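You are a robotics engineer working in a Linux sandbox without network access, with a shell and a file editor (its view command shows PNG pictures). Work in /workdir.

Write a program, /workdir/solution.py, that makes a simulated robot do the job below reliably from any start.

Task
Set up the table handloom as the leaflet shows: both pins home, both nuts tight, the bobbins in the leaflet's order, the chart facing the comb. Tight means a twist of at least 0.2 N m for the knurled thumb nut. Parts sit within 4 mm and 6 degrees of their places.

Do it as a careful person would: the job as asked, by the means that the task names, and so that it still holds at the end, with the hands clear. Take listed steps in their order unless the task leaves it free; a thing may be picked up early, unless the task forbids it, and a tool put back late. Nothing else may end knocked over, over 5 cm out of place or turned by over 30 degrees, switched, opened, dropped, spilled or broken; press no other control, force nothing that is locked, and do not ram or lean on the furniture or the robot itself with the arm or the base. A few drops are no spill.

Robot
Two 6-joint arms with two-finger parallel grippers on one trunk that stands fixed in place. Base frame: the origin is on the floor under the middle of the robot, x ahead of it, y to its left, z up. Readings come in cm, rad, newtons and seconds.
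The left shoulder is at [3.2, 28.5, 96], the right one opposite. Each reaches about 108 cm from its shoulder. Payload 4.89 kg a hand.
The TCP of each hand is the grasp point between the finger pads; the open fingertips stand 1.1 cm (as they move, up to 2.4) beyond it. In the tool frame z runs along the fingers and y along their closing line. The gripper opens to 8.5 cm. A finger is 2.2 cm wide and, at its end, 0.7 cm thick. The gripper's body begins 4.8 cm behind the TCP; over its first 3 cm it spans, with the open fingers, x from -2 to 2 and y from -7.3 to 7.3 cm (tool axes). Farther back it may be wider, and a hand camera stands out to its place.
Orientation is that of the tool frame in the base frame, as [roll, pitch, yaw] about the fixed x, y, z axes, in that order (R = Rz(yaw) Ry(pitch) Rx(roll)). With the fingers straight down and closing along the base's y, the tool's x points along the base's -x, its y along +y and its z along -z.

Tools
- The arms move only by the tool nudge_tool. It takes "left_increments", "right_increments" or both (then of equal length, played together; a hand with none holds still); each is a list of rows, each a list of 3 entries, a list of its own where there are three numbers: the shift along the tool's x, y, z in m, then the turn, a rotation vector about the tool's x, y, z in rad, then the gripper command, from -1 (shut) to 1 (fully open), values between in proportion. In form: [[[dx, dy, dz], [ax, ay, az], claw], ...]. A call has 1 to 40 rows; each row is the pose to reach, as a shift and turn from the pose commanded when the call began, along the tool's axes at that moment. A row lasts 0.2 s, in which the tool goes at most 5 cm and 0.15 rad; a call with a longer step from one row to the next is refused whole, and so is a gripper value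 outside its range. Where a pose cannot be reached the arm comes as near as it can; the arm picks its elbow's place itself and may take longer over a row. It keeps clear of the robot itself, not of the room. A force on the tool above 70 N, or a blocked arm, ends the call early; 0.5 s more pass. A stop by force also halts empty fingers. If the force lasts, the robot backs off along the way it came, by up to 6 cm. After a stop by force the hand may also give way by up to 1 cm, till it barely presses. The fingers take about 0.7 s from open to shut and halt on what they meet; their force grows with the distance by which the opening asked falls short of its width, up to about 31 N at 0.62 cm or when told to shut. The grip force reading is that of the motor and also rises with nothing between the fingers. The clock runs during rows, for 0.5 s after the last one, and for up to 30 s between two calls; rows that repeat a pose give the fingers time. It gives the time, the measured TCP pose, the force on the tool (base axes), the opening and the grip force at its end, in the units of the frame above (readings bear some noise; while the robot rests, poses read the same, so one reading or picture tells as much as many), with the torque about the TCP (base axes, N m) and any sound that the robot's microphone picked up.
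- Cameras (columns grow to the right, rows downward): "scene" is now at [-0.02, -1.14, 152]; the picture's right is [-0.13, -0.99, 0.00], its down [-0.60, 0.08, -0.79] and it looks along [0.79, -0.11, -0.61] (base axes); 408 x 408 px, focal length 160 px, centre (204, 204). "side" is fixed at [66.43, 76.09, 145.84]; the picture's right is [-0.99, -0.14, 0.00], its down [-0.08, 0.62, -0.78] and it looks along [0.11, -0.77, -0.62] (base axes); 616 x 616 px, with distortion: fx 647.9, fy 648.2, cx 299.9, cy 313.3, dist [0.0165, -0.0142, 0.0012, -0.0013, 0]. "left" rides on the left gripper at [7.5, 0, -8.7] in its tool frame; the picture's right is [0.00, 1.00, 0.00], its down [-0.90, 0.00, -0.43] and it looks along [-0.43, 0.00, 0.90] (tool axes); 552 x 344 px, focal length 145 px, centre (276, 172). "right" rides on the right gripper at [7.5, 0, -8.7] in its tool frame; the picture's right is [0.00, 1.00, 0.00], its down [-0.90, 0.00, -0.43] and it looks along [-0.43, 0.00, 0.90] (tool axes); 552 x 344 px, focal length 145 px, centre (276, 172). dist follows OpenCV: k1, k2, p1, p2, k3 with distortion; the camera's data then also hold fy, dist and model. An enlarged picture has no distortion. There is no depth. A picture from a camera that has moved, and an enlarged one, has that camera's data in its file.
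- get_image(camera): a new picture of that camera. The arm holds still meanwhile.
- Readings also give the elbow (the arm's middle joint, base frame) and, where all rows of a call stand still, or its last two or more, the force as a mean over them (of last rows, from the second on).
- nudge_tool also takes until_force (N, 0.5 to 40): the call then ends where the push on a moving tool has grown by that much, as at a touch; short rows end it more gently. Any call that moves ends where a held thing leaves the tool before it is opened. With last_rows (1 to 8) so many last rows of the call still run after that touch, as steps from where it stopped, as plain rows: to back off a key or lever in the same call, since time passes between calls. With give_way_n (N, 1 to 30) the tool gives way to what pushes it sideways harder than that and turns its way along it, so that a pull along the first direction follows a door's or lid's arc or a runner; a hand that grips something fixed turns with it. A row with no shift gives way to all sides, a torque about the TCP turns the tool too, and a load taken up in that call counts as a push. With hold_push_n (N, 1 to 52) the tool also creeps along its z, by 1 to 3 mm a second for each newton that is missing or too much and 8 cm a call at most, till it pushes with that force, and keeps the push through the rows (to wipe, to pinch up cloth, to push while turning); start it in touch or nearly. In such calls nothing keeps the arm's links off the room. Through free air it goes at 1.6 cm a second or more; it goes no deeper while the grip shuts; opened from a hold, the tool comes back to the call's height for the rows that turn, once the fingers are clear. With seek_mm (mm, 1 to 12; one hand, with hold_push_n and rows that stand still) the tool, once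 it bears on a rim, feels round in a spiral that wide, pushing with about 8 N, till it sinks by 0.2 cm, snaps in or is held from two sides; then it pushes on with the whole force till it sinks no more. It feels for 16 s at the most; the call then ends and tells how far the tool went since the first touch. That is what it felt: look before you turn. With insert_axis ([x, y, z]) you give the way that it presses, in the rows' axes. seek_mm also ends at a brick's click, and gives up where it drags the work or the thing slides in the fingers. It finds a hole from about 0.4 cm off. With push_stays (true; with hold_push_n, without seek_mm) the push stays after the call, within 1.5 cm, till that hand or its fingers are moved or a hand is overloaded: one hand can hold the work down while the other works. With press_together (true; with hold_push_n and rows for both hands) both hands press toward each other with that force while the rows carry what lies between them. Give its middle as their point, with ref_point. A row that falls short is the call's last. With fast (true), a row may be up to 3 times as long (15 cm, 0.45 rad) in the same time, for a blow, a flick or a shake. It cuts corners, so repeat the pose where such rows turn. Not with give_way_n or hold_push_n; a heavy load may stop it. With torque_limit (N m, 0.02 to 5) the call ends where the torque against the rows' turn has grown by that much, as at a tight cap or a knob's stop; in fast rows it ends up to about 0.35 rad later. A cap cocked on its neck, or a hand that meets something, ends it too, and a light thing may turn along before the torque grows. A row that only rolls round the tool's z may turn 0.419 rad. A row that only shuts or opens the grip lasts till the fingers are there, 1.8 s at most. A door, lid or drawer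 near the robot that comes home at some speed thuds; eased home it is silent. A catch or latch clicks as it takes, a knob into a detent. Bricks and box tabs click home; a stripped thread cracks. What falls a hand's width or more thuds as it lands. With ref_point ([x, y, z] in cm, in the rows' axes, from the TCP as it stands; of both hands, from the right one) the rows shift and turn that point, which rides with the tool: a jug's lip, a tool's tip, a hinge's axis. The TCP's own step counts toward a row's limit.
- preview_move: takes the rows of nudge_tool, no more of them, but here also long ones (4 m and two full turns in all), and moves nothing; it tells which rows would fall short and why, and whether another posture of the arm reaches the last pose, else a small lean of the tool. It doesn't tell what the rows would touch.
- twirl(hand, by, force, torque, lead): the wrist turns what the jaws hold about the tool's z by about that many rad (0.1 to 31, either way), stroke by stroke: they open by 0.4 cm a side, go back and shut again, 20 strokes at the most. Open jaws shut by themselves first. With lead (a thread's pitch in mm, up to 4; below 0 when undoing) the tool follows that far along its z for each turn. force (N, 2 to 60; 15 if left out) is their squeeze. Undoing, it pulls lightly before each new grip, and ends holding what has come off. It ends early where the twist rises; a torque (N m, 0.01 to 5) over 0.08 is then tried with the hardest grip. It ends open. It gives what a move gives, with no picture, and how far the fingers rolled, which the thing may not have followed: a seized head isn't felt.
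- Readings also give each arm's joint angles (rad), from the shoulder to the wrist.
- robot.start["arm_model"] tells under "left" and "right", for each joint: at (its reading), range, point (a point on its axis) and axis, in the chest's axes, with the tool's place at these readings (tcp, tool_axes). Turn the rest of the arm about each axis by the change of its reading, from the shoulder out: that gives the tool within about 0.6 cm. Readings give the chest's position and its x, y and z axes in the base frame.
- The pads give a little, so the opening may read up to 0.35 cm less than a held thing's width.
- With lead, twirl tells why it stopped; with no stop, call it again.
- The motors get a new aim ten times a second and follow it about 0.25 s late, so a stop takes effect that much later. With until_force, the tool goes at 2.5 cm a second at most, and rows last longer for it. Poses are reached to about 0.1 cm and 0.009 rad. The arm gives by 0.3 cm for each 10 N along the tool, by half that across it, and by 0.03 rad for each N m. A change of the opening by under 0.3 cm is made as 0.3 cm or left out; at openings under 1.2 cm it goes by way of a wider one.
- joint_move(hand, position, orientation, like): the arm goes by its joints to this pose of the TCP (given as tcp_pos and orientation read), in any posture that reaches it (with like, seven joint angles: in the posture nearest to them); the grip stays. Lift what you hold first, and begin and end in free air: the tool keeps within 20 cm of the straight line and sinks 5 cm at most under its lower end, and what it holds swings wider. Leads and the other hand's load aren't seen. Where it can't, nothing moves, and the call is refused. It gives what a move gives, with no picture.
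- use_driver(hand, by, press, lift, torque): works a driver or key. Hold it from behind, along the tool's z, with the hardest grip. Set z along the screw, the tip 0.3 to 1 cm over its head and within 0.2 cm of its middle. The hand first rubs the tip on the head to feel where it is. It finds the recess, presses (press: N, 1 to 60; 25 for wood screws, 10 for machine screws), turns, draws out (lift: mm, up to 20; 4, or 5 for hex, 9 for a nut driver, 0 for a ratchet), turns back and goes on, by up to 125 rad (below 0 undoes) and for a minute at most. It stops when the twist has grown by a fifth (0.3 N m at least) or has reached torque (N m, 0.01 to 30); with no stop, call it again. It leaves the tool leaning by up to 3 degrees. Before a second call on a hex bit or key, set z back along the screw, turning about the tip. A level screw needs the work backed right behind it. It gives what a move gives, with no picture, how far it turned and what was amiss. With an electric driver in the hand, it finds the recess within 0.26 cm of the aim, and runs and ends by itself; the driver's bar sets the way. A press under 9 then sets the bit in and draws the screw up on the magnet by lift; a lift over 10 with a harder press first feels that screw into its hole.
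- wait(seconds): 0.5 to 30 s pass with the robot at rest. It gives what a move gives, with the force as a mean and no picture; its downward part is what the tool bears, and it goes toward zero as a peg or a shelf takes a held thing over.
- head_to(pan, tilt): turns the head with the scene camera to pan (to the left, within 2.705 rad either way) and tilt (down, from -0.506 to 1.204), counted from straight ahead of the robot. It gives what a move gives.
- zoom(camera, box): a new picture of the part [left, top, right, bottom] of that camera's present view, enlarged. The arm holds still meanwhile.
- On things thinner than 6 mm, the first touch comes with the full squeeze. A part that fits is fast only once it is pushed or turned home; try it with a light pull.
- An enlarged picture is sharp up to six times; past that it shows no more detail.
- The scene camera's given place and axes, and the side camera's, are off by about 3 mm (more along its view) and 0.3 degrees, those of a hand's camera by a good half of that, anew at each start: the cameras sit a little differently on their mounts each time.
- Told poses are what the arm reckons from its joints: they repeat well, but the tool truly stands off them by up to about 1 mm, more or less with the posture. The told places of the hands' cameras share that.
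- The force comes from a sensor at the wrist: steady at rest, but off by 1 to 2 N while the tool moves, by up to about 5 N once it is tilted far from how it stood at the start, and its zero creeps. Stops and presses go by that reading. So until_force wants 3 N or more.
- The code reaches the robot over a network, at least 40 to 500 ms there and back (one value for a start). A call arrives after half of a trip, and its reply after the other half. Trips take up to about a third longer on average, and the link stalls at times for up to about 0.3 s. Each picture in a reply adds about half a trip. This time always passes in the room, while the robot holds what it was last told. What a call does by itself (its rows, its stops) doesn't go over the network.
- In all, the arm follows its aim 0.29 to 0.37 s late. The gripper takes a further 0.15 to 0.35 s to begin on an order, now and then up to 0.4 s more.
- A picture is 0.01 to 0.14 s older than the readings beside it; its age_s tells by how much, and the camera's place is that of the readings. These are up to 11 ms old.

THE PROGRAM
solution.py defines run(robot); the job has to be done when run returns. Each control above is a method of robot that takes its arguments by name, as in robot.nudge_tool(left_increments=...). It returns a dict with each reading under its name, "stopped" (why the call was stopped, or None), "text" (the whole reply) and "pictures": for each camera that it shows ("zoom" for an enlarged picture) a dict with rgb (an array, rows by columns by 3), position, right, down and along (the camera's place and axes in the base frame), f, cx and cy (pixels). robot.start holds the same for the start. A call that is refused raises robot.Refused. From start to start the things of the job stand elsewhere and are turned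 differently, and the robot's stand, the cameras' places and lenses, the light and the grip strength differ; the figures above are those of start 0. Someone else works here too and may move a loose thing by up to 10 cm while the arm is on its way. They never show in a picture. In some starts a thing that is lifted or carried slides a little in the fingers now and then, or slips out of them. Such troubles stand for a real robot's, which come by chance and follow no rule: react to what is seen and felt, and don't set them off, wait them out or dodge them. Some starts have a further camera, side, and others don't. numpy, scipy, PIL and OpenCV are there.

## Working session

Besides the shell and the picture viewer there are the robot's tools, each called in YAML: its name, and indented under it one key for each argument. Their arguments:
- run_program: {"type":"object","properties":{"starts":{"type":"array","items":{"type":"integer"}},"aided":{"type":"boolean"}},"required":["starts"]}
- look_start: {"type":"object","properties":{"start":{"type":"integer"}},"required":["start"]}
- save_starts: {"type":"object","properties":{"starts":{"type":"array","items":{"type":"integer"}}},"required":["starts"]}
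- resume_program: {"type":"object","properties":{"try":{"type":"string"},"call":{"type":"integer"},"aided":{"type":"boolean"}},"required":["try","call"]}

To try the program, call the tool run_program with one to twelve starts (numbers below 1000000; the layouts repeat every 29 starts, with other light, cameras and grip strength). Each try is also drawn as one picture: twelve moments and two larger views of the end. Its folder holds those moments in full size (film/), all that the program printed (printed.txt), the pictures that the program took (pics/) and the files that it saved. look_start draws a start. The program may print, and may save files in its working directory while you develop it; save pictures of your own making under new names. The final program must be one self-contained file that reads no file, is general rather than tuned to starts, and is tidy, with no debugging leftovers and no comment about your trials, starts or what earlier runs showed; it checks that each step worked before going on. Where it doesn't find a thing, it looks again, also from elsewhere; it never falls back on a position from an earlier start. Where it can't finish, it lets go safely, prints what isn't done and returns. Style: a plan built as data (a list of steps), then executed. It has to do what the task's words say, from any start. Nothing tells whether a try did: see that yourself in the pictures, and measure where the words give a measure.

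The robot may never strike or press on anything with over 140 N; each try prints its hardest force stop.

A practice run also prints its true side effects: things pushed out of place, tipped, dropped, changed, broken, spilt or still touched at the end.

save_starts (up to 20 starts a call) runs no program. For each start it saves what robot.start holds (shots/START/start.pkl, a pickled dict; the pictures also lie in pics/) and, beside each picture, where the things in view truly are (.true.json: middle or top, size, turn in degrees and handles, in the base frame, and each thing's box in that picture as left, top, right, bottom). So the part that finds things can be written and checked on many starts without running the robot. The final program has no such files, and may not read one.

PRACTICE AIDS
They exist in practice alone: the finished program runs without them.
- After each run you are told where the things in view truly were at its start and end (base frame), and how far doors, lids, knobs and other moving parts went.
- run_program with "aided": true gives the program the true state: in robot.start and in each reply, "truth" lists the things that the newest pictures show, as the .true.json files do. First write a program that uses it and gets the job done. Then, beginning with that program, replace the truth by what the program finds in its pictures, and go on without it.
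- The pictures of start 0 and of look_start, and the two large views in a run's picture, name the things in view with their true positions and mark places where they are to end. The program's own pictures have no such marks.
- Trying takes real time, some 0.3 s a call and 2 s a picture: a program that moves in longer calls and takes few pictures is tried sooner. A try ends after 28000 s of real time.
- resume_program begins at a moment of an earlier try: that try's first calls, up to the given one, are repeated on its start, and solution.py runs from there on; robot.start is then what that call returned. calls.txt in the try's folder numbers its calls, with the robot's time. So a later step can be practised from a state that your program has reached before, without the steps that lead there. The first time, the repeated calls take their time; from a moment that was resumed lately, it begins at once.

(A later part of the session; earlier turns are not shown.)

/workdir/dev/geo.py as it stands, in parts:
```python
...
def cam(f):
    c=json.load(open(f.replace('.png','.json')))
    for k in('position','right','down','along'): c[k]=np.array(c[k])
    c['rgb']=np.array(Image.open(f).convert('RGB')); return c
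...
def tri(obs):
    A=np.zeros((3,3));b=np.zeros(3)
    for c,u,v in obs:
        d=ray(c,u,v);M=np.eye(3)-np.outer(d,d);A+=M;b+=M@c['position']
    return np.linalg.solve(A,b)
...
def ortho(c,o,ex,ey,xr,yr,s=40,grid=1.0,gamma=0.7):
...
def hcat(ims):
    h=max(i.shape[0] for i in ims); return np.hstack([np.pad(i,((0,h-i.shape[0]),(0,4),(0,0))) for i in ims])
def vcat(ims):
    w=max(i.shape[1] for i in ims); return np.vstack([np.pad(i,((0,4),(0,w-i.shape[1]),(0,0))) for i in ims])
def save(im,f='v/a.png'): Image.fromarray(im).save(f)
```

View /workdir/v/a.png

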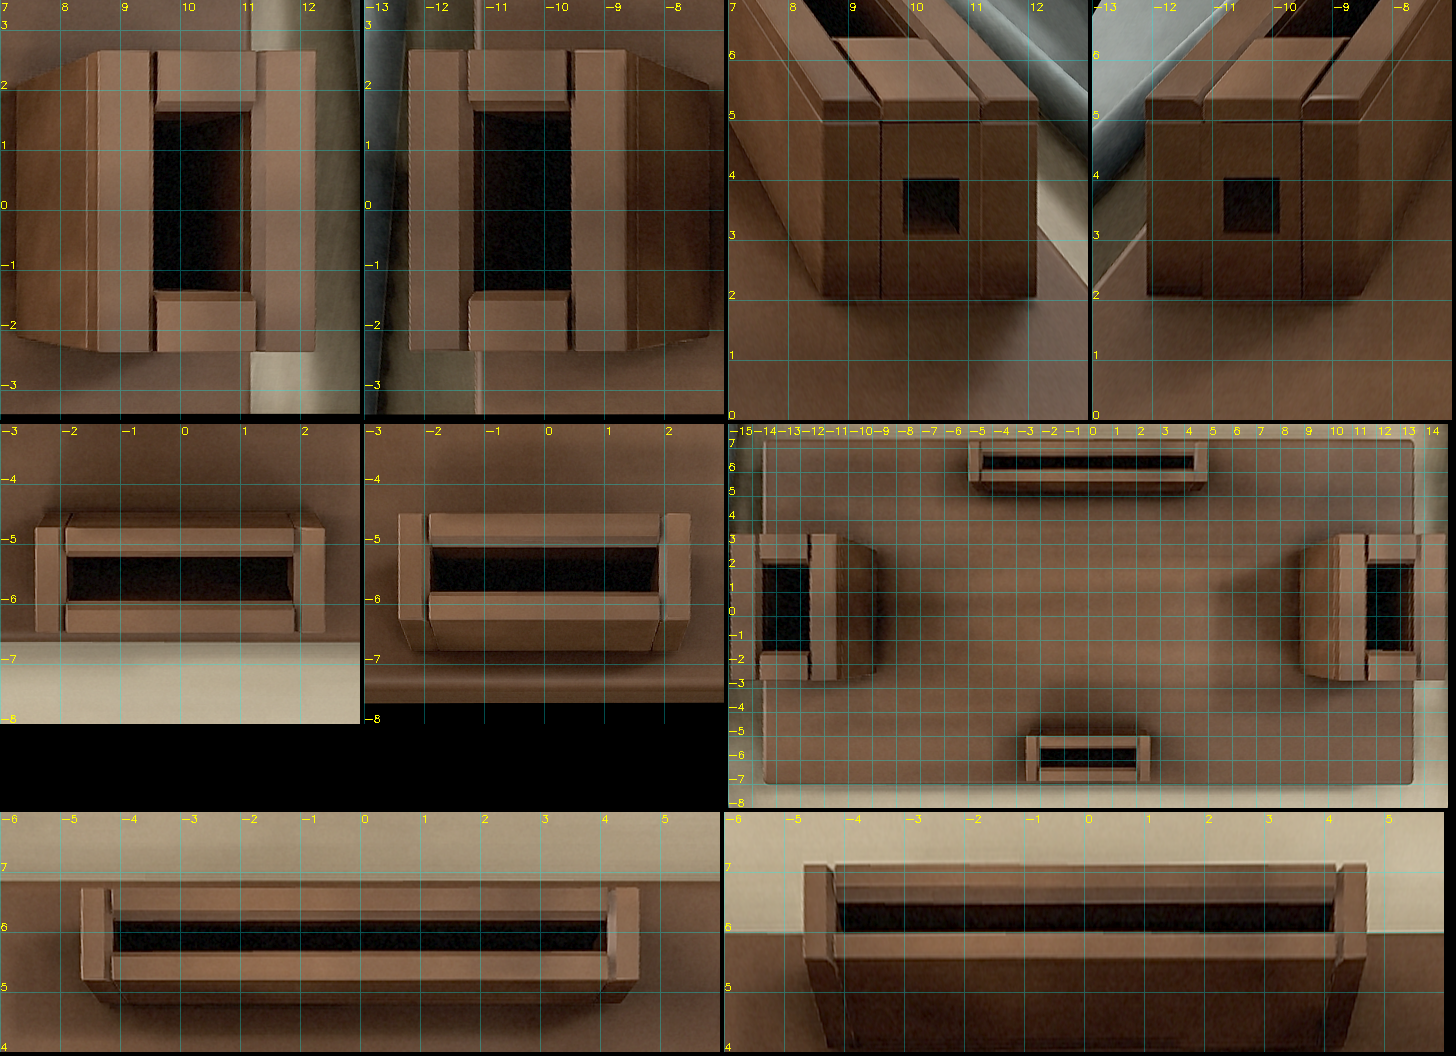

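```bash
cd /workdir; python3 -c "
import sys; sys.path.insert(0,'dev')
from geo import *
P=lambda i:cam(f'runs/005_start0/pics/{i:03d}_zoom.png')
a=np.radians(-95); ex=np.array([np.cos(a),np.sin(a),0]);ey=np.array([-np.sin(a),np.cos(a),0]);ez=np.array([0,0,1.])
o=np.array([90.7,30.3,74.6])-0.8*ex
A=ortho(P(122),o,ey,ez,(-4,4),(0,10),50)
B=ortho(P(123),o,ey,ez,(-4,4),(9,19),50)
C=ortho(P(124),o,ey,ez,(-4,4),(14,24),50)
D=ortho(P(113),o,ey,ez,(-4,4),(14,24),50)
pin=ortho(P(83),[67,16.7,76.2],ex,ey,(-5,5),(-1.5,1.5),50)
pin2=ortho(P(83),[67,16.7,75.85],ex,ey,(-5,5),(-1.5,1.5),50)
bob=ortho(P(84),[73.7,20.9,78.2],ex,ey,(-2,6),(-2,2),50)
co=tri([(P(85),200,942-688),(P(108),810-552,322)]); print('comb top',co)
comb=ortho(P(97),[co[0],co[1],74.6],ex,ez,(-3,3),(0,10),40)
comb2=ortho(P(119),[co[0],co[1],74.6],ey,ez,(-3,3),(0,10),40)
nut=tri([(P(86),710-552,962-688),(P(120),1535-1104,885-688)]);print('nut',nut)
n1=ortho(P(86),[nut[0],nut[1],76.4],ex,ey,(-2,2),(-2,2),50)
rail=ortho(P(50),[85.1,-28.7,76.8],[1,0.017,0],[-0.017,1,0],(-13,-5),(-2,2),50)
rail2=ortho(P(64),[85.1,-28.7,75.6],[1,0.017,0],ez,(-13,0),(-1,5),40)
a=np.radians(5); bx=np.array([np.cos(a),np.sin(a),0]);by=np.array([-np.sin(a),np.cos(a),0])
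beam=ortho(P(52),[80.5,-38.9,76.7],bx,by,(-13,-5),(-10,7),30)
rod=ortho(P(66),[80.5,-38.9,76.1]-4.5*by,bx,np.array([0,.7,.7]),(-13,-5),(-2,2),50)
save(vcat([hcat([A,B,C,D]),hcat([vcat([pin,pin2,bob]),comb,comb2,vcat([n1,rail]),beam]),hcat([rail2,rod])]))
"
python3 -c "
import pickle
for s in range(32):
    st=pickle.load(open(f'/workdir/shots/{s}/start.pkl','rb'))
    print(s,[(c,p['rgb'].shape[:2],p['f'],'dist' in p) for c,p in st['pictures'].items()])
" | head -12
```

```text
comb top [80.87682765 15.27407258 83.19322176]
nut [87.83137136 24.24019178 76.10290758]
0 [('scene', (408, 408), 160.4, False), ('right', (344, 552), 144.8, False), ('left', (344, 552), 144.8, False), ('side', (616, 616), 647.9, True)]
1 [('scene', (408, 408), 207.8, False), ('right', (344, 552), 144.8, False), ('left', (344, 552), 144.8, False), ('side', (616, 616), 665.6, True)]
2 [('scene', (408, 408), 156.7, False), ('right', (344, 552), 144.8, False), ('left', (344, 552), 144.8, False), ('side', (616, 616), 764.4, True)]
3 [('scene', (408, 408), 169.4, False), ('right', (344, 552), 144.8, False), ('left', (344, 552), 144.8, False), ('side', (616, 616), 839.7, True)]
4 [('scene', (408, 408), 163.5, False), ('right', (344, 552), 144.8, False), ('left', (344, 552), 144.8, False), ('side', (616, 616), 729.1, True)]
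5 [('scene', (408, 408), 173.8, False), ('right', (344, 552), 144.8, False), ('left', (344, 552), 144.8, False), ('side', (616, 616), 663.1, True)]
6 [('scene', (408, 408), 172.6, False), ('right', (344, 552), 144.8, False), ('left', (344, 552), 144.8, False), ('side', (616, 616), 839.7, True)]
7 [('scene', (408, 408), 209.1, False), ('right', (344, 552), 144.8, False), ('left', (344, 552), 144.8, False), ('side', (616, 616), 697.6, True)]
8 [('scene', (408, 408), 170.0, False), ('right', (344, 552), 144.8, False), ('left', (344, 552), 144.8, False), ('side', (616, 616), 732.3, True)]
9 [('scene', (408, 408), 152.6, False), ('right', (344, 552), 144.8, False), ('left', (344, 552), 144.8, False), ('side', (616, 616), 759.2, True)]
10 [('scene', (408, 408), 181.8, False), ('right', (344, 552), 144.8, False), ('left', (344, 552), 144.8, False), ('side', (616, 616), 624.1, True)]
11 [('scene', (408, 408), 174.7, False), ('right', (344, 552), 144.8, False), ('left', (344, 552), 144.8, False), ('side', (616, 616), 583.9, True)]
```

View /workdir/v/a.png

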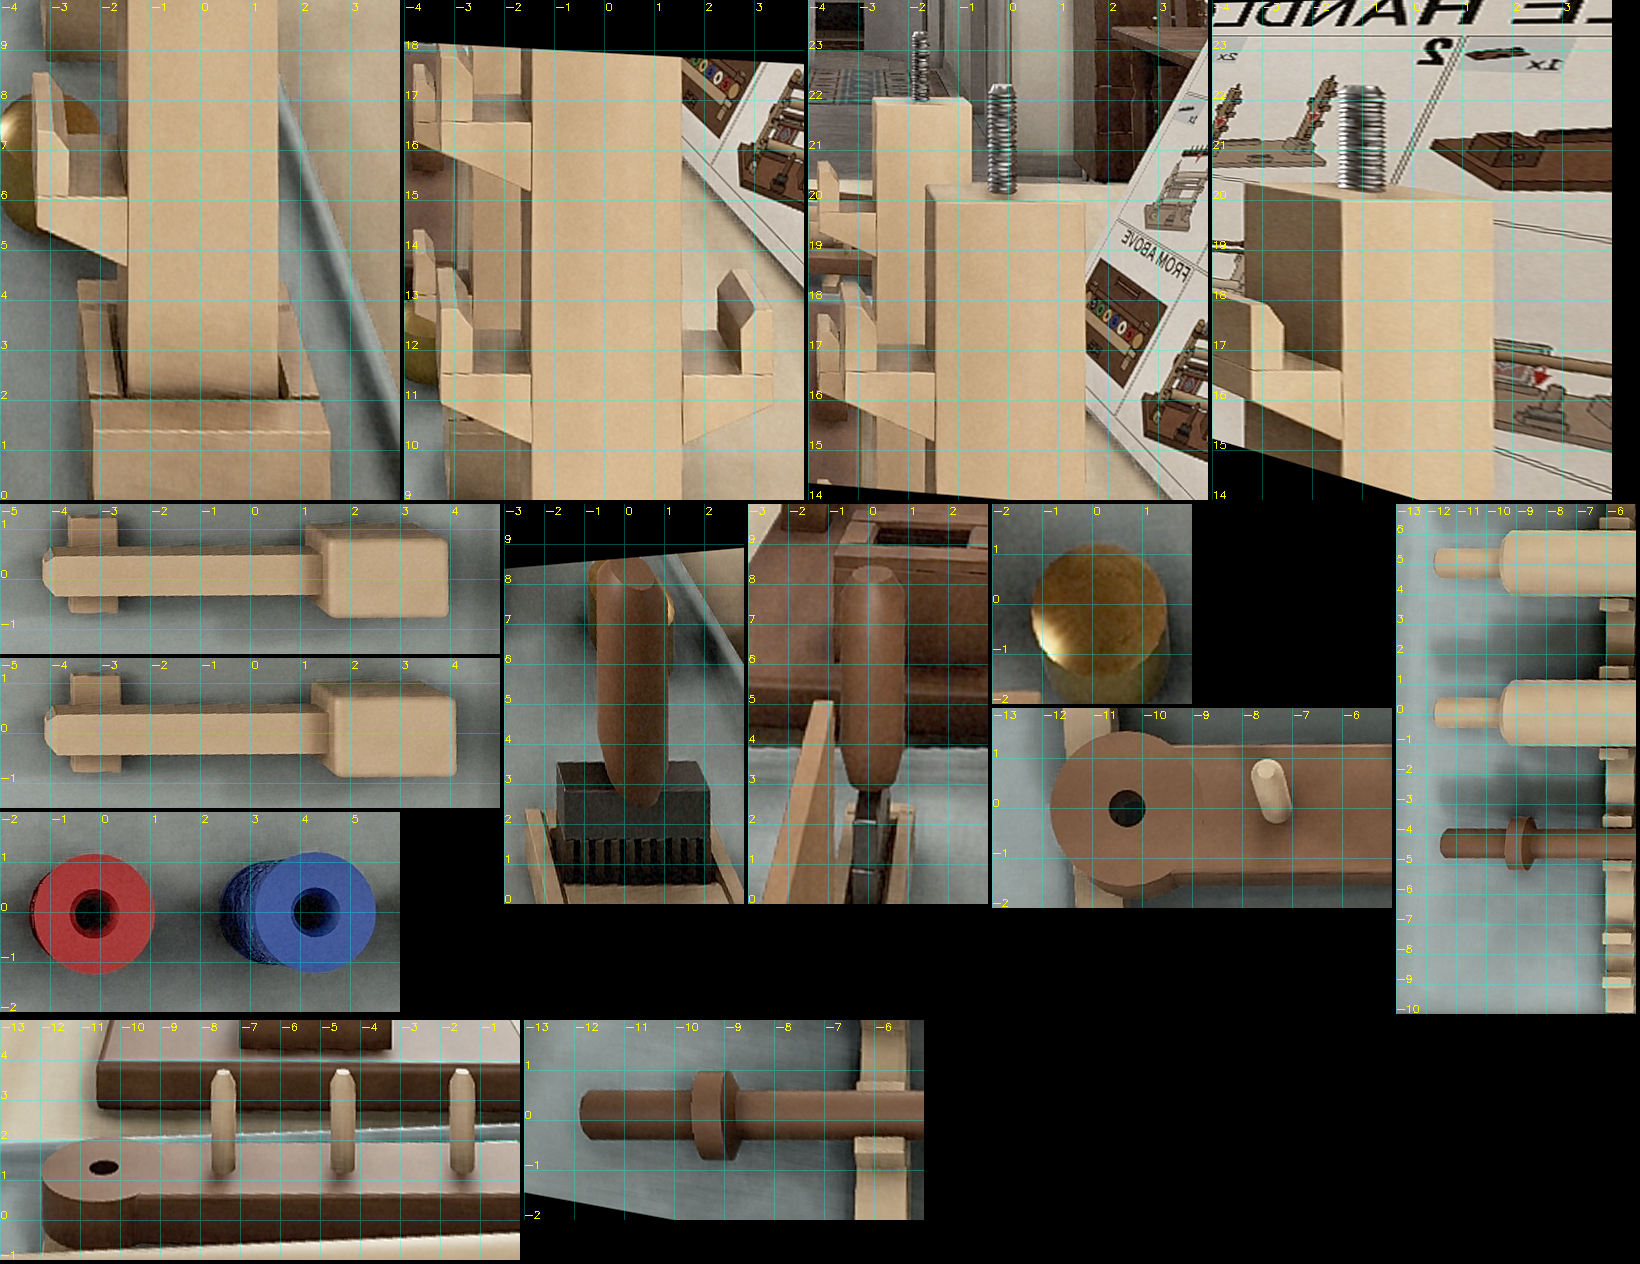

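```bash
mkdir -p /workdir/src; cd /workdir; cat > src/a_geometry.py <<'E'
import itertools
import math

import cv2
import numpy as np
from scipy.spatial import ConvexHull
from scipy.spatial.transform import Rotation

X, Y, Z = np.eye(3)


# ---------------------------------------------------------------- rigid motions (cm, degrees)

def rigid(place=(0, 0, 0), axes=np.eye(3)):
    pose = np.eye(4)
    pose[:3, :3], pose[:3, 3] = axes, place
    return pose


def shift(x=0.0, y=0.0, z=0.0):
    return rigid((x, y, z))


def turn(axis, degrees):
    return rigid(axes=Rotation.from_rotvec(unit(axis) * math.radians(degrees)).as_matrix())


def unit(vector):
    return vector / np.maximum(np.linalg.norm(vector, axis=-1, keepdims=True), 1e-12)


def inverse(pose):
    return rigid(-pose[:3, :3].T @ pose[:3, 3], pose[:3, :3].T)


def carry(pose, points):
    return np.asarray(points, float) @ pose[:3, :3].T + pose[:3, 3]


def from_twist(twist):
    return rigid(twist[:3], Rotation.from_rotvec(twist[3:]).as_matrix())


def to_twist(pose):
    return np.r_[pose[:3, 3], Rotation.from_matrix(pose[:3, :3]).as_rotvec()]


def gap_between(first, second):
    """Distance (cm) and angle (degrees) between two poses."""
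    twist = to_twist(inverse(first) @ second)
    return np.linalg.norm(twist[:3]), math.degrees(np.linalg.norm(twist[3:]))


def angle_between(first, second):
    return math.degrees(math.acos(np.clip(unit(first) @ unit(second), -1, 1)))


def heading(vector):
    return math.degrees(math.atan2(vector[1], vector[0]))


def crosswise(axis):
    """Two unit vectors square to the axis and to each other."""
    first = unit(np.cross(axis, np.where(np.abs(axis[..., :1]) < 0.8, X, Y)))
    return first, np.cross(axis, first)


# ---------------------------------------------------------------- shapes

class Shape:
    """A rigid thing made of convex pieces, with the edges that a camera can see on it."""

    def __init__(self, spacing=0.3):
        self.spacing = spacing
        self.pieces, self.corners = [], []
        self.creases, self.lines, self.rings = [], [], []

    def along(self, start, end):
        count = max(1, round(np.linalg.norm(end - start) / self.spacing))
        return start + np.outer((np.arange(count) + 0.5) / count, end - start)

    def solid(self, corners, edged=True):
        hull = ConvexHull(corners)
        self.pieces.append(np.unique(hull.equations.round(5), axis=0))
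        self.corners.append(hull.points)
        for face, others in enumerate(hull.neighbors if edged else []):
            for other in others[others > face]:
                if hull.equations[face, :3] @ hull.equations[other, :3] < 0.94:
                    start, end = hull.points[np.intersect1d(hull.simplices[face], hull.simplices[other])]
                    self.creases += [np.r_[point, unit(end - start)] for point in self.along(start, end)]
        return self

    def box(self, xs, ys, zs, edged=True):
        return self.solid(list(itertools.product(xs, ys, zs)), edged)

    def slab(self, xs, outline, edged=True):
        """An outline in y and z, drawn out along x."""
        return self.solid([(x, y, z) for x in xs for y, z in outline], edged)

    def loop(self, corners):
        corners = np.array(corners, float)
        for start, end in zip(corners, np.roll(corners, 1, axis=0)):
            self.lines += [np.r_[point, unit(end - start)] for point in self.along(start, end)]
        return self

    def circle(self, middle, axis, radius, store=None):
        first, second = crosswise(axis)
        count = max(10, round(2 * math.pi * radius / self.spacing))
        for angle in np.arange(count) * 2 * math.pi / count:
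            out = first * math.cos(angle) + second * math.sin(angle)
            (self.lines if store is None else store).append(np.r_[middle + radius * out, np.cross(axis, out)])
        return self

    def round(self, origin, axis, profile, rims=()):
        """A turned piece; the profile lists (place along the axis, radius), rims picks its sharp rows."""
        first, second = crosswise(axis)
        spokes = [first * math.cos(a) + second * math.sin(a) for a in np.arange(12) * math.pi / 6]
        self.solid([origin + at * axis + radius * spoke for at, radius in profile for spoke in spokes], False)
        for start, end in itertools.pairwise(np.array(profile, float)):
            if end[0] - start[0] > 0.25:
                slope = (end[1] - start[1]) / (end[0] - start[0])
                self.rings += [np.r_[origin + at * axis, axis, radius, slope] for at, radius in self.along(start, end)]
        for row in rims:
            self.circle(origin + profile[row][0] * axis, axis, profile[row][1], self.creases)
        return self

    def finish(self):
        faces = max(len(piece) for piece in self.pieces)
        self.planes = np.array([np.pad(piece, ((0, faces - len(piece)), (0, 0)), 'edge') for piece in self.pieces])
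        self.hull = np.vstack(self.corners)
        self.middle = (self.hull.min(0) + self.hull.max(0)) / 2
        self.reach = np.linalg.norm(self.hull - self.middle, axis=1).max()
        creases = np.reshape(self.creases, (-1, 6))
        first, second = crosswise(creases[:, 3:])
        buried = sum(self.clearance(creases[:, :3] + 0.06 * (first * math.cos(a) + second * math.sin(a))) < 0
                     for a in (np.arange(16) + 0.5) * math.pi / 8)
        self.edges = np.vstack([creases[(buried < 8) | ((buried > 8) & (buried < 15))], np.reshape(self.lines, (-1, 6))])
        self.rings = np.reshape(self.rings, (-1, 8))
        return self

    def clearance(self, points):
        """About how far each point lies outside the shape; below zero inside it."""
        return (self.planes[..., :3] @ points.T + self.planes[..., 3:]).max(1).min(0)

    def hides(self, points, eye):
        """Which points the shape covers for an eye, all in the shape's own frame."""
        rays = eye - points
        nearest = np.clip(((self.middle - points) * rays).sum(1) / (rays ** 2).sum(1), 0, 1)
        near = np.linalg.norm(points + nearest[:, None] * rays - self.middle, axis=1) < self.reach
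        height = self.planes[..., :3] @ points[near].T + self.planes[..., 3:] + 0.015
        rate = self.planes[..., :3] @ rays[near].T + 1e-9
        crossing = -height / rate
        enter, leave = np.where(rate < 0, crossing, 0).max(1), np.where(rate > 0, crossing, 1).min(1)
        near[near] = (np.maximum(enter, 0) < np.minimum(leave, 1)).any(0)
        return near

    def outline(self, eye):
        """Points and directions of the edges and the round silhouettes seen from the eye."""
        middle, axis, radius, slope = np.split(self.rings, [3, 6, 7], axis=1)
        height = ((eye - middle) * axis).sum(1, keepdims=True)
        across = eye - middle - height * axis
        cosine = (radius + slope * height) / np.linalg.norm(across, axis=1, keepdims=True)
        sine = np.sqrt(np.clip(1 - cosine ** 2, 0, 1))
        found = [self.edges]
        for side in (-1, 1):
            out = cosine * unit(across) + side * sine * np.cross(axis, unit(across))
            found.append(np.hstack([middle + radius * out, unit(axis + slope * out)])[sine[:, 0] > 0.3])
        found = np.vstack(found)
        found = found[~self.hides(found[:, :3], eye)]
        return found[:, :3], found[:, 3:]
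E
cat > src/b_parts.py <<'E'


# ---------------------------------------------------------------- the kit
# Loom frame: origin under the middle of the base, x to the weaver's right, y to the back, z up.

POST_X, PLATE_TOP, SOCKET_TOP, SLOT_TOP, PIN_Z = 10.5, 1.6, 5.2, 3.0, 3.4
COMB_Y, CHART_Y = -5.6, 6.0
POST_LENGTH, STUD_LENGTH, HOOK_Y, HOOK_SEATS = 20.0, 2.2, 2.1, (6.0, 11.5, 16.5)
RAIL_THICKNESS, PEG_LENGTH, PEG_XS = 1.2, 2.4, (-7.5, -4.5, -1.5, 1.5, 4.5, 7.5)
NUT_RADIUS, NUT_HEIGHT, BOBBIN_RADIUS, BOBBIN_HEIGHT = 1.3, 1.9, 1.2, 3.6


def add_pocket(shape, x, y, half_x, half_y, wall, foot, top, lead=0.15):
    """Four walls round an opening whose mouth is chamfered."""
    for side in (-1, 1):
        def section(half):
            return [(side * half, foot), (side * (half + wall), foot), (side * (half + wall), top),
                    (side * (half + lead), top), (side * half, top - 2 * lead)]
        shape.solid([(x + a, y + b, z) for a, z in section(half_x) for b in (-half_y - wall, half_y + wall)])
        shape.solid([(x + a, y + b, z) for b, z in section(half_y) for a in (-half_x, half_x)])


def base_shape():
    shape = Shape(0.4).box((-13.5, 13.5), (-7.2, 7.2), (0, PLATE_TOP))
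    for x in (-POST_X, POST_X):
        add_pocket(shape, x, 0, 0.83, 1.53, 1.0, PLATE_TOP, SOCKET_TOP)
        for y in (-2.53, 2.53):
            shape.loop([(x + a * 0.48, y, PIN_Z + b * 0.48) for a, b in ((-1, -1), (1, -1), (1, 1), (-1, 1))])
    add_pocket(shape, 0, COMB_Y, 1.88, 0.38, 0.5, PLATE_TOP, SLOT_TOP)
    add_pocket(shape, 0, CHART_Y, 4.08, 0.26, 0.5, PLATE_TOP, SLOT_TOP)
    return shape.finish()


def upright_shape():
    shape = Shape(0.4).box((-0.8, 0.8), (-1.5, 1.5), (0, POST_LENGTH))
    for side, z in [(-1, seat) for seat in HOOK_SEATS] + [(1, HOOK_SEATS[1])]:
        shape.slab((-0.8, 0.8), [(side * y, z + up) for y, up in ((1.5, -1.4), (3.3, -0.6), (3.3, 0), (1.5, 0))])
        shape.slab((-0.8, 0.8), [(side * y, z + up) for y, up in ((2.7, 0), (3.3, 0), (3.3, 1.3), (3.0, 1.3), (2.7, 0.9))])
    return shape.round(POST_LENGTH * Z, Z, [(0, 0.29), (STUD_LENGTH - 0.1, 0.29), (STUD_LENGTH, 0.2)], [2]).finish()


def pin_shape():
    """The pin points along y; its origin is in the middle of the head's shoulder."""
    shape = Shape(0.2).box((-0.8, 0.8), (-2.6, 0), (-0.8, 0.8))
    corners = [(a * half, y, b * half) for y, half in ((0, 0.45), (5.15, 0.45), (5.4, 0.25)) for a in (-1, 1) for b in (-1, 1)]
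    return shape.solid(corners).finish()


def comb_shape():
    shape = Shape(0.2).box((-1.8, 1.8), (-0.3, 0.3), (0, 2.9))
    return shape.round(0 * Z, Z, [(2.9, 0.6), (3.9, 0.8), (7.7, 0.8), (8.4, 0.5)], [3]).finish()


def chart_shape():
    """The printed face looks along -y."""
    shape = Shape(0.3).box((-4, 4), (-0.2, 0.2), (0, 10))
    return shape.loop([(-3.6, -0.2, 0.4), (3.6, -0.2, 0.4), (3.6, -0.2, 9.6), (-3.6, -0.2, 9.6)]).finish()


def spindle(shape):
    return shape.round(0 * X, X, [(-11.9, 0.42), (-11.8, 0.5), (11.8, 0.5), (11.9, 0.42)], [0, 3])


def beam_shape():
    profile = [(-9.5, 0.9), (-9.3, 1.1), (9.3, 1.1), (9.5, 0.9)]
    return spindle(Shape(0.3)).round(0 * X, X, profile, [0, 3]).finish()


def rod_shape():
    shape = spindle(Shape(0.3))
    for start in (-9.5, 8.9):
        shape.round(0 * X, X, [(start, 0.9), (start + 0.6, 0.9)], [0, 1])
    return shape.finish()


def rail_shape():
    shape = Shape(0.3).box((-POST_X, POST_X), (-1.3, 1.3), (0, RAIL_THICKNESS))
    for x in (-POST_X, POST_X):
        shape.round(x * X, Z, [(0, 1.55), (RAIL_THICKNESS, 1.55)], [0, 1])
        shape.circle(x * X + RAIL_THICKNESS * Z, Z, 0.36)
    for x in PEG_XS:
        shape.round(x * X + RAIL_THICKNESS * Z, Z, [(0, 0.3), (PEG_LENGTH - 0.35, 0.3), (PEG_LENGTH, 0.15)], [2])
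    return shape.finish()


def nut_shape():
    return Shape(0.15).round(0 * Z, Z, [(0, NUT_RADIUS), (NUT_HEIGHT, NUT_RADIUS)], [0, 1]).finish()


def bobbin_shape():
    shape = Shape(0.2).round(0 * Z, Z, [(0, BOBBIN_RADIUS), (BOBBIN_HEIGHT, BOBBIN_RADIUS)], [0, 1])
    return shape.circle(BOBBIN_HEIGHT * Z, Z, 0.48).circle(0 * Z, Z, 0.48).finish()
E
cat > src/c_vision.py <<'E'


# ---------------------------------------------------------------- pictures and model fitting

class View:
    """A picture, the pose of its camera, and the things that may stand in the line of sight."""

    def __init__(self, picture, mount=np.eye(4)):
        axes = np.column_stack([picture['right'], picture['down'], picture['along']])
        self.told = rigid(picture['position'], Rotation.from_matrix(axes).as_matrix())
        self.pose = self.told @ mount
        self.focal, self.centre = picture['f'], np.array([picture['cx'], picture['cy']]) - 0.5
        self.rgb = np.asarray(picture['rgb'])[..., :3]
        self.size = np.array(self.rgb.shape[1::-1])
        self.tone = cv2.GaussianBlur(np.sqrt(self.rgb.astype(np.float32) + 6), (0, 0), 0.8)
        self.covers = []

    def project(self, points):
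        local = (points - self.pose[:3, 3]) @ self.pose[:3, :3]
        return self.focal * local[..., :2] / np.maximum(local[..., 2:], 0.5) + self.centre

    def inside(self, pixels, border=3):
        return ((pixels > border) & (pixels < self.size - 1 - border)).all(-1)

    def sample(self, image, pixels):
        grid = pixels.reshape(len(pixels), -1, 2).astype(np.float32)
        values = cv2.remap(image, grid, None, cv2.INTER_LINEAR, borderMode=cv2.BORDER_REPLICATE)
        return values.reshape(pixels.shape[:-1] + (-1,))

    def uncovered(self, points):
        free = self.inside(self.project(points))
        for shape, pose in self.covers:
            back = inverse(pose)
            free[free] = ~shape.hides(carry(back, points[free]), carry(back, self.pose[:3, 3]))
        return free

    def outline(self, shape, pose):
        """The shape's visible edge points (own frame), their pixels and the edge's normal there."""
        points, directions = shape.outline(carry(inverse(pose), self.pose[:3, 3]))
        pixels = self.project(carry(pose, points))
        step = self.project(carry(pose, points + 0.01 * directions)) - pixels
        scale = self.focal / np.linalg.norm(carry(pose, points) - self.pose[:3, 3], axis=1)
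        keep = self.uncovered(carry(pose, points)) & (np.linalg.norm(step, axis=1) > 0.002 * scale)
        return points[keep], pixels[keep], unit(step[keep])[:, ::-1] * (1, -1), scale[keep]

    def edges_near(self, pixels, normals, span):
        """Offsets along each normal (pixels) and strengths of the four clearest edges within the span."""
        steps = np.arange(-math.ceil(span) - 2, math.ceil(span) + 3)
        line = pixels[:, None] + steps[None, :, None] * normals[:, None]
        beside = normals[:, None, ::-1] * (1, -1)
        profile = sum(self.sample(self.tone, line + offset * beside) for offset in (-1.5, 0, 1.5)) / 3
        slope = np.linalg.norm(profile[:, 2:] - profile[:, :-2], axis=2) / 2
        before, middle, after = slope[:, :-2], slope[:, 1:-1], slope[:, 2:]
        peaks = np.where((middle >= before) & (middle > after), middle, 0)
        offsets = steps[2:-2] + 0.5 * (before - after) / np.minimum(before - 2 * middle + after, -1e-6)
        best = np.argsort(-peaks, axis=1)[:, :4]
        return np.take_along_axis(offsets, best, 1), np.take_along_axis(peaks, best, 1)


class Sighting:
    """The edges of one shape in one view, matched to edges of the picture."""

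    FAINT = 0.3

    def __init__(self, view, shape, pose, slack):
        self.view = view
        self.points, self.pixels, self.normals, self.scale = view.outline(shape, pose)
        self.width = np.maximum(slack * self.scale, 1.0)
        if len(self.points):
            self.offsets, strength = view.edges_near(self.pixels, self.normals, min(2.5 * self.width.max(), 60))
            self.trust = strength ** 2 / (strength ** 2 + self.FAINT ** 2)

    def misses(self, pose):
        """For each edge point: how far the picture's edge lies off (pixels) and how much that counts."""
        moved = ((self.view.project(carry(pose, self.points)) - self.pixels) * self.normals).sum(1)
        miss = self.offsets - moved[:, None]
        weight = self.trust * np.exp(-0.5 * (miss / self.width[:, None]) ** 2)
        share = weight ** 2 / (np.sum(weight ** 2, axis=1, keepdims=True) + 1e-12)
        return (share * miss).sum(1), weight.max(1)

    def slopes(self, pose):
        """How the edge points move along their normals for a twist of the shape, and of the camera."""
        camera = inverse(self.view.pose) @ pose
        local = carry(camera, self.points)
        lateral = (self.normals * local[:, :2]).sum(1) / local[:, 2]
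        pull = self.view.focal / local[:, 2:] * np.column_stack([self.normals, -lateral])
        own = pull @ camera[:3, :3]
        return np.hstack([own, np.cross(self.points, own)]), -np.hstack([pull, np.cross(local, pull)])

    def certainty(self, weight):
        return weight / ((0.05 * self.scale) ** 2 + 1.0)


def fit(shape, pose, views, spread, slacks=(0.3, 0.15, 0.08, 0.04), prior=None):
    """Moves the pose till the shape's edges lie on those of the pictures.

    spread is the doubt in the prior pose, as shifts (cm) and turns (degrees) in its own axes.
    Gives the pose and the share of its edges that the pictures bear out."""
    prior = pose if prior is None else prior
    stiffness = np.diag(1 / np.r_[spread[:3], np.radians(spread[3:])] ** 2)
    support = 0.0
    for slack in slacks:
        sightings = [s for s in (Sighting(view, shape, pose, slack) for view in views) if len(s.points)]
        for _ in range(5 if sightings else 0):
            matrix, vector, weights = stiffness.copy(), -stiffness @ to_twist(inverse(prior) @ pose), []
            for sighting in sightings:
                miss, weight = sighting.misses(pose)
                slopes = sighting.slopes(pose)[0]
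                weighted = slopes.T * sighting.certainty(weight)
                matrix, vector = matrix + weighted @ slopes, vector + weighted @ miss
                weights.append(weight)
            pose = pose @ from_twist(np.linalg.solve(matrix, vector))
            support = np.concatenate(weights).sum() / (sum(map(len, weights)) + 10)
    return pose, support
E
cat > dev/lib.py <<'E'
import sys,glob,json,pickle,time
sys.path.insert(0,'/workdir/dev')
for _f in sorted(glob.glob('/workdir/src/*.py')): exec(compile(open(_f).read(),_f,'exec'),globals())
from geo import cam,hcat,vcat,save,ortho,tri
np.set_printoptions(precision=3,suppress=True,linewidth=160)
def draw(view,items,up=2,gamma=0.7,crop=False):
    im=cv2.resize(view.rgb,None,fx=up,fy=up,interpolation=cv2.INTER_CUBIC); im=(255*(im/255.)**gamma).astype(np.uint8)
    allp=[]
    for k,(shape,pose) in enumerate(items):
        _,px,n,_=view.outline(shape,pose)
        for p,nn in zip(px,n):
            q=(p+0.5)*up-0.5; t=nn[::-1]*(1,-1)*1.5; allp.append(q)
            cv2.line(im,tuple(((q-t)*16).astype(int)),tuple(((q+t)*16).astype(int)),[(0,255,0),(0,255,255),(255,0,255)][k%3],1,cv2.LINE_AA,4)
    if crop and allp:
        a=np.maximum(np.min(allp,0)-15,0).astype(int);b=(np.max(allp,0)+15).astype(int); im=im[a[1]:b[1],a[0]:b[0]]
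    return im
def show(T): return f'{T[:3,3]} rpy {Rotation.from_matrix(T[:3,:3]).as_euler("xyz",degrees=True)}'
def bundle(items,views,slacks=(0.3,0.15,0.08,0.04,0.04),mount=np.eye(4)):
    "items: [shape,pose,spread]; returns mount"
    n=len(items); priors=[it[1].copy() for it in items]
    for slack in slacks:
        for v in views: v.pose=v.told@mount
        S=[]
        for k,it in enumerate(items):
            for v in views:
                v.covers=[(o[0],o[1]) for o in items if o is not it]
                s=Sighting(v,it[0],it[1],slack)
                if len(s.points): S.append((k,s))
        for _ in range(5):
            H=np.zeros((6*n+6,)*2);g=np.zeros(6*n+6);W=[[] for _ in items]
            for k,it in enumerate(items):
                st=np.diag(1/np.r_[it[2][:3],np.radians(it[2][3:])]**2); i=slice(6*k,6*k+6)
                H[i,i]+=st; g[i]-=st@to_twist(inverse(priors[k])@it[1])
            st=np.diag(1/np.r_[[.2]*3,np.radians([.2]*3)]**2);H[-6:,-6:]+=st;g[-6:]-=st@to_twist(mount)
            for k,s in S:
                m,w=s.misses(items[k][1]);J=np.hstack(s.slopes(items[k][1]));idx=np.r_[6*k:6*k+6,6*n:6*n+6]
                Jw=J.T*s.certainty(w);H[np.ix_(idx,idx)]+=Jw@J;g[idx]+=Jw@m;W[k].append(w)
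            d=np.linalg.solve(H,g)
            for k,it in enumerate(items): it[1]=it[1]@from_twist(d[6*k:6*k+6])
            mount=mount@from_twist(d[-6:])
            for v in views: v.pose=v.told@mount
    for v in views: v.covers=[]
    return mount,[np.concatenate(w).mean() if w else 0 for w in W]
E
cat > dev/t1.py <<'E'
from lib import *
V=lambda i:View(cam(f'runs/005_start0/pics/{i:03d}_zoom.png'))
t=time.time()
P=lambda x,y,z,a:shift(x,y,z)@turn(Z,a)
base,beam,rod,rail=base_shape(),beam_shape(),rod_shape(),rail_shape()
print(time.time()-t,len(base.edges))
free=[1,1,1,3,3,3]
ids=[20,21,22,24,25,27,28,29,30,32,34,35,36,38,39,42,43,44,45,46,49,50,51,52,53,55,56,58,59,60,62,64,65,66,67]
vs=[V(i) for i in ids]
items=[[base,P(80.5,-7,74,-90),free],[rail,P(85.1,-28.7,75.6,1),free],[beam,P(80.1,-33.9,76.7,5),free],[beam,P(80.5,-38.9,76.7,5),free],[rod,P(80.9,-43.4,76.1,5),free]]
m,w=bundle(items,vs); print(time.time()-t,'mount',show(m),w)
for it in items: print(show(it[1]))
pickle.dump((m,[it[1] for it in items]),open('dev/r5.pkl','wb'))
its=[(i[0],i[1]) for i in items]
D=lambda i:draw(vs[ids.index(i)],its,1.5)
save(vcat([hcat([D(21),D(28)]),hcat([D(24),D(25)]),hcat([D(50),D(64)]),hcat([D(66),D(20)])]))
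E
python3 dev/t1.py
```

```text
0.06079387664794922 1422
1.7514333724975586 mount [ 0.031 -0.002 -0.053] rpy [ 0.188 -0.04  -0.042] [np.float64(0.5605655600597464), np.float64(0.7654981661561377), np.float64(0.7821788005729927), np.float64(0.8106805239932068), np.float64(0.756290747414546)]
[80.595 -6.995 73.963] rpy [  0.005  -0.033 -89.995]
[ 85.154 -28.659  75.589] rpy [-0.06  -0.037  1.216]
[ 80.151 -33.899  76.677] rpy [ 1.634 -0.115  4.853]
[ 80.574 -38.885  76.679] rpy [ 0.143 -0.096  4.853]
[ 80.943 -43.371  76.094] rpy [ 3.505 -0.112  4.842]
```

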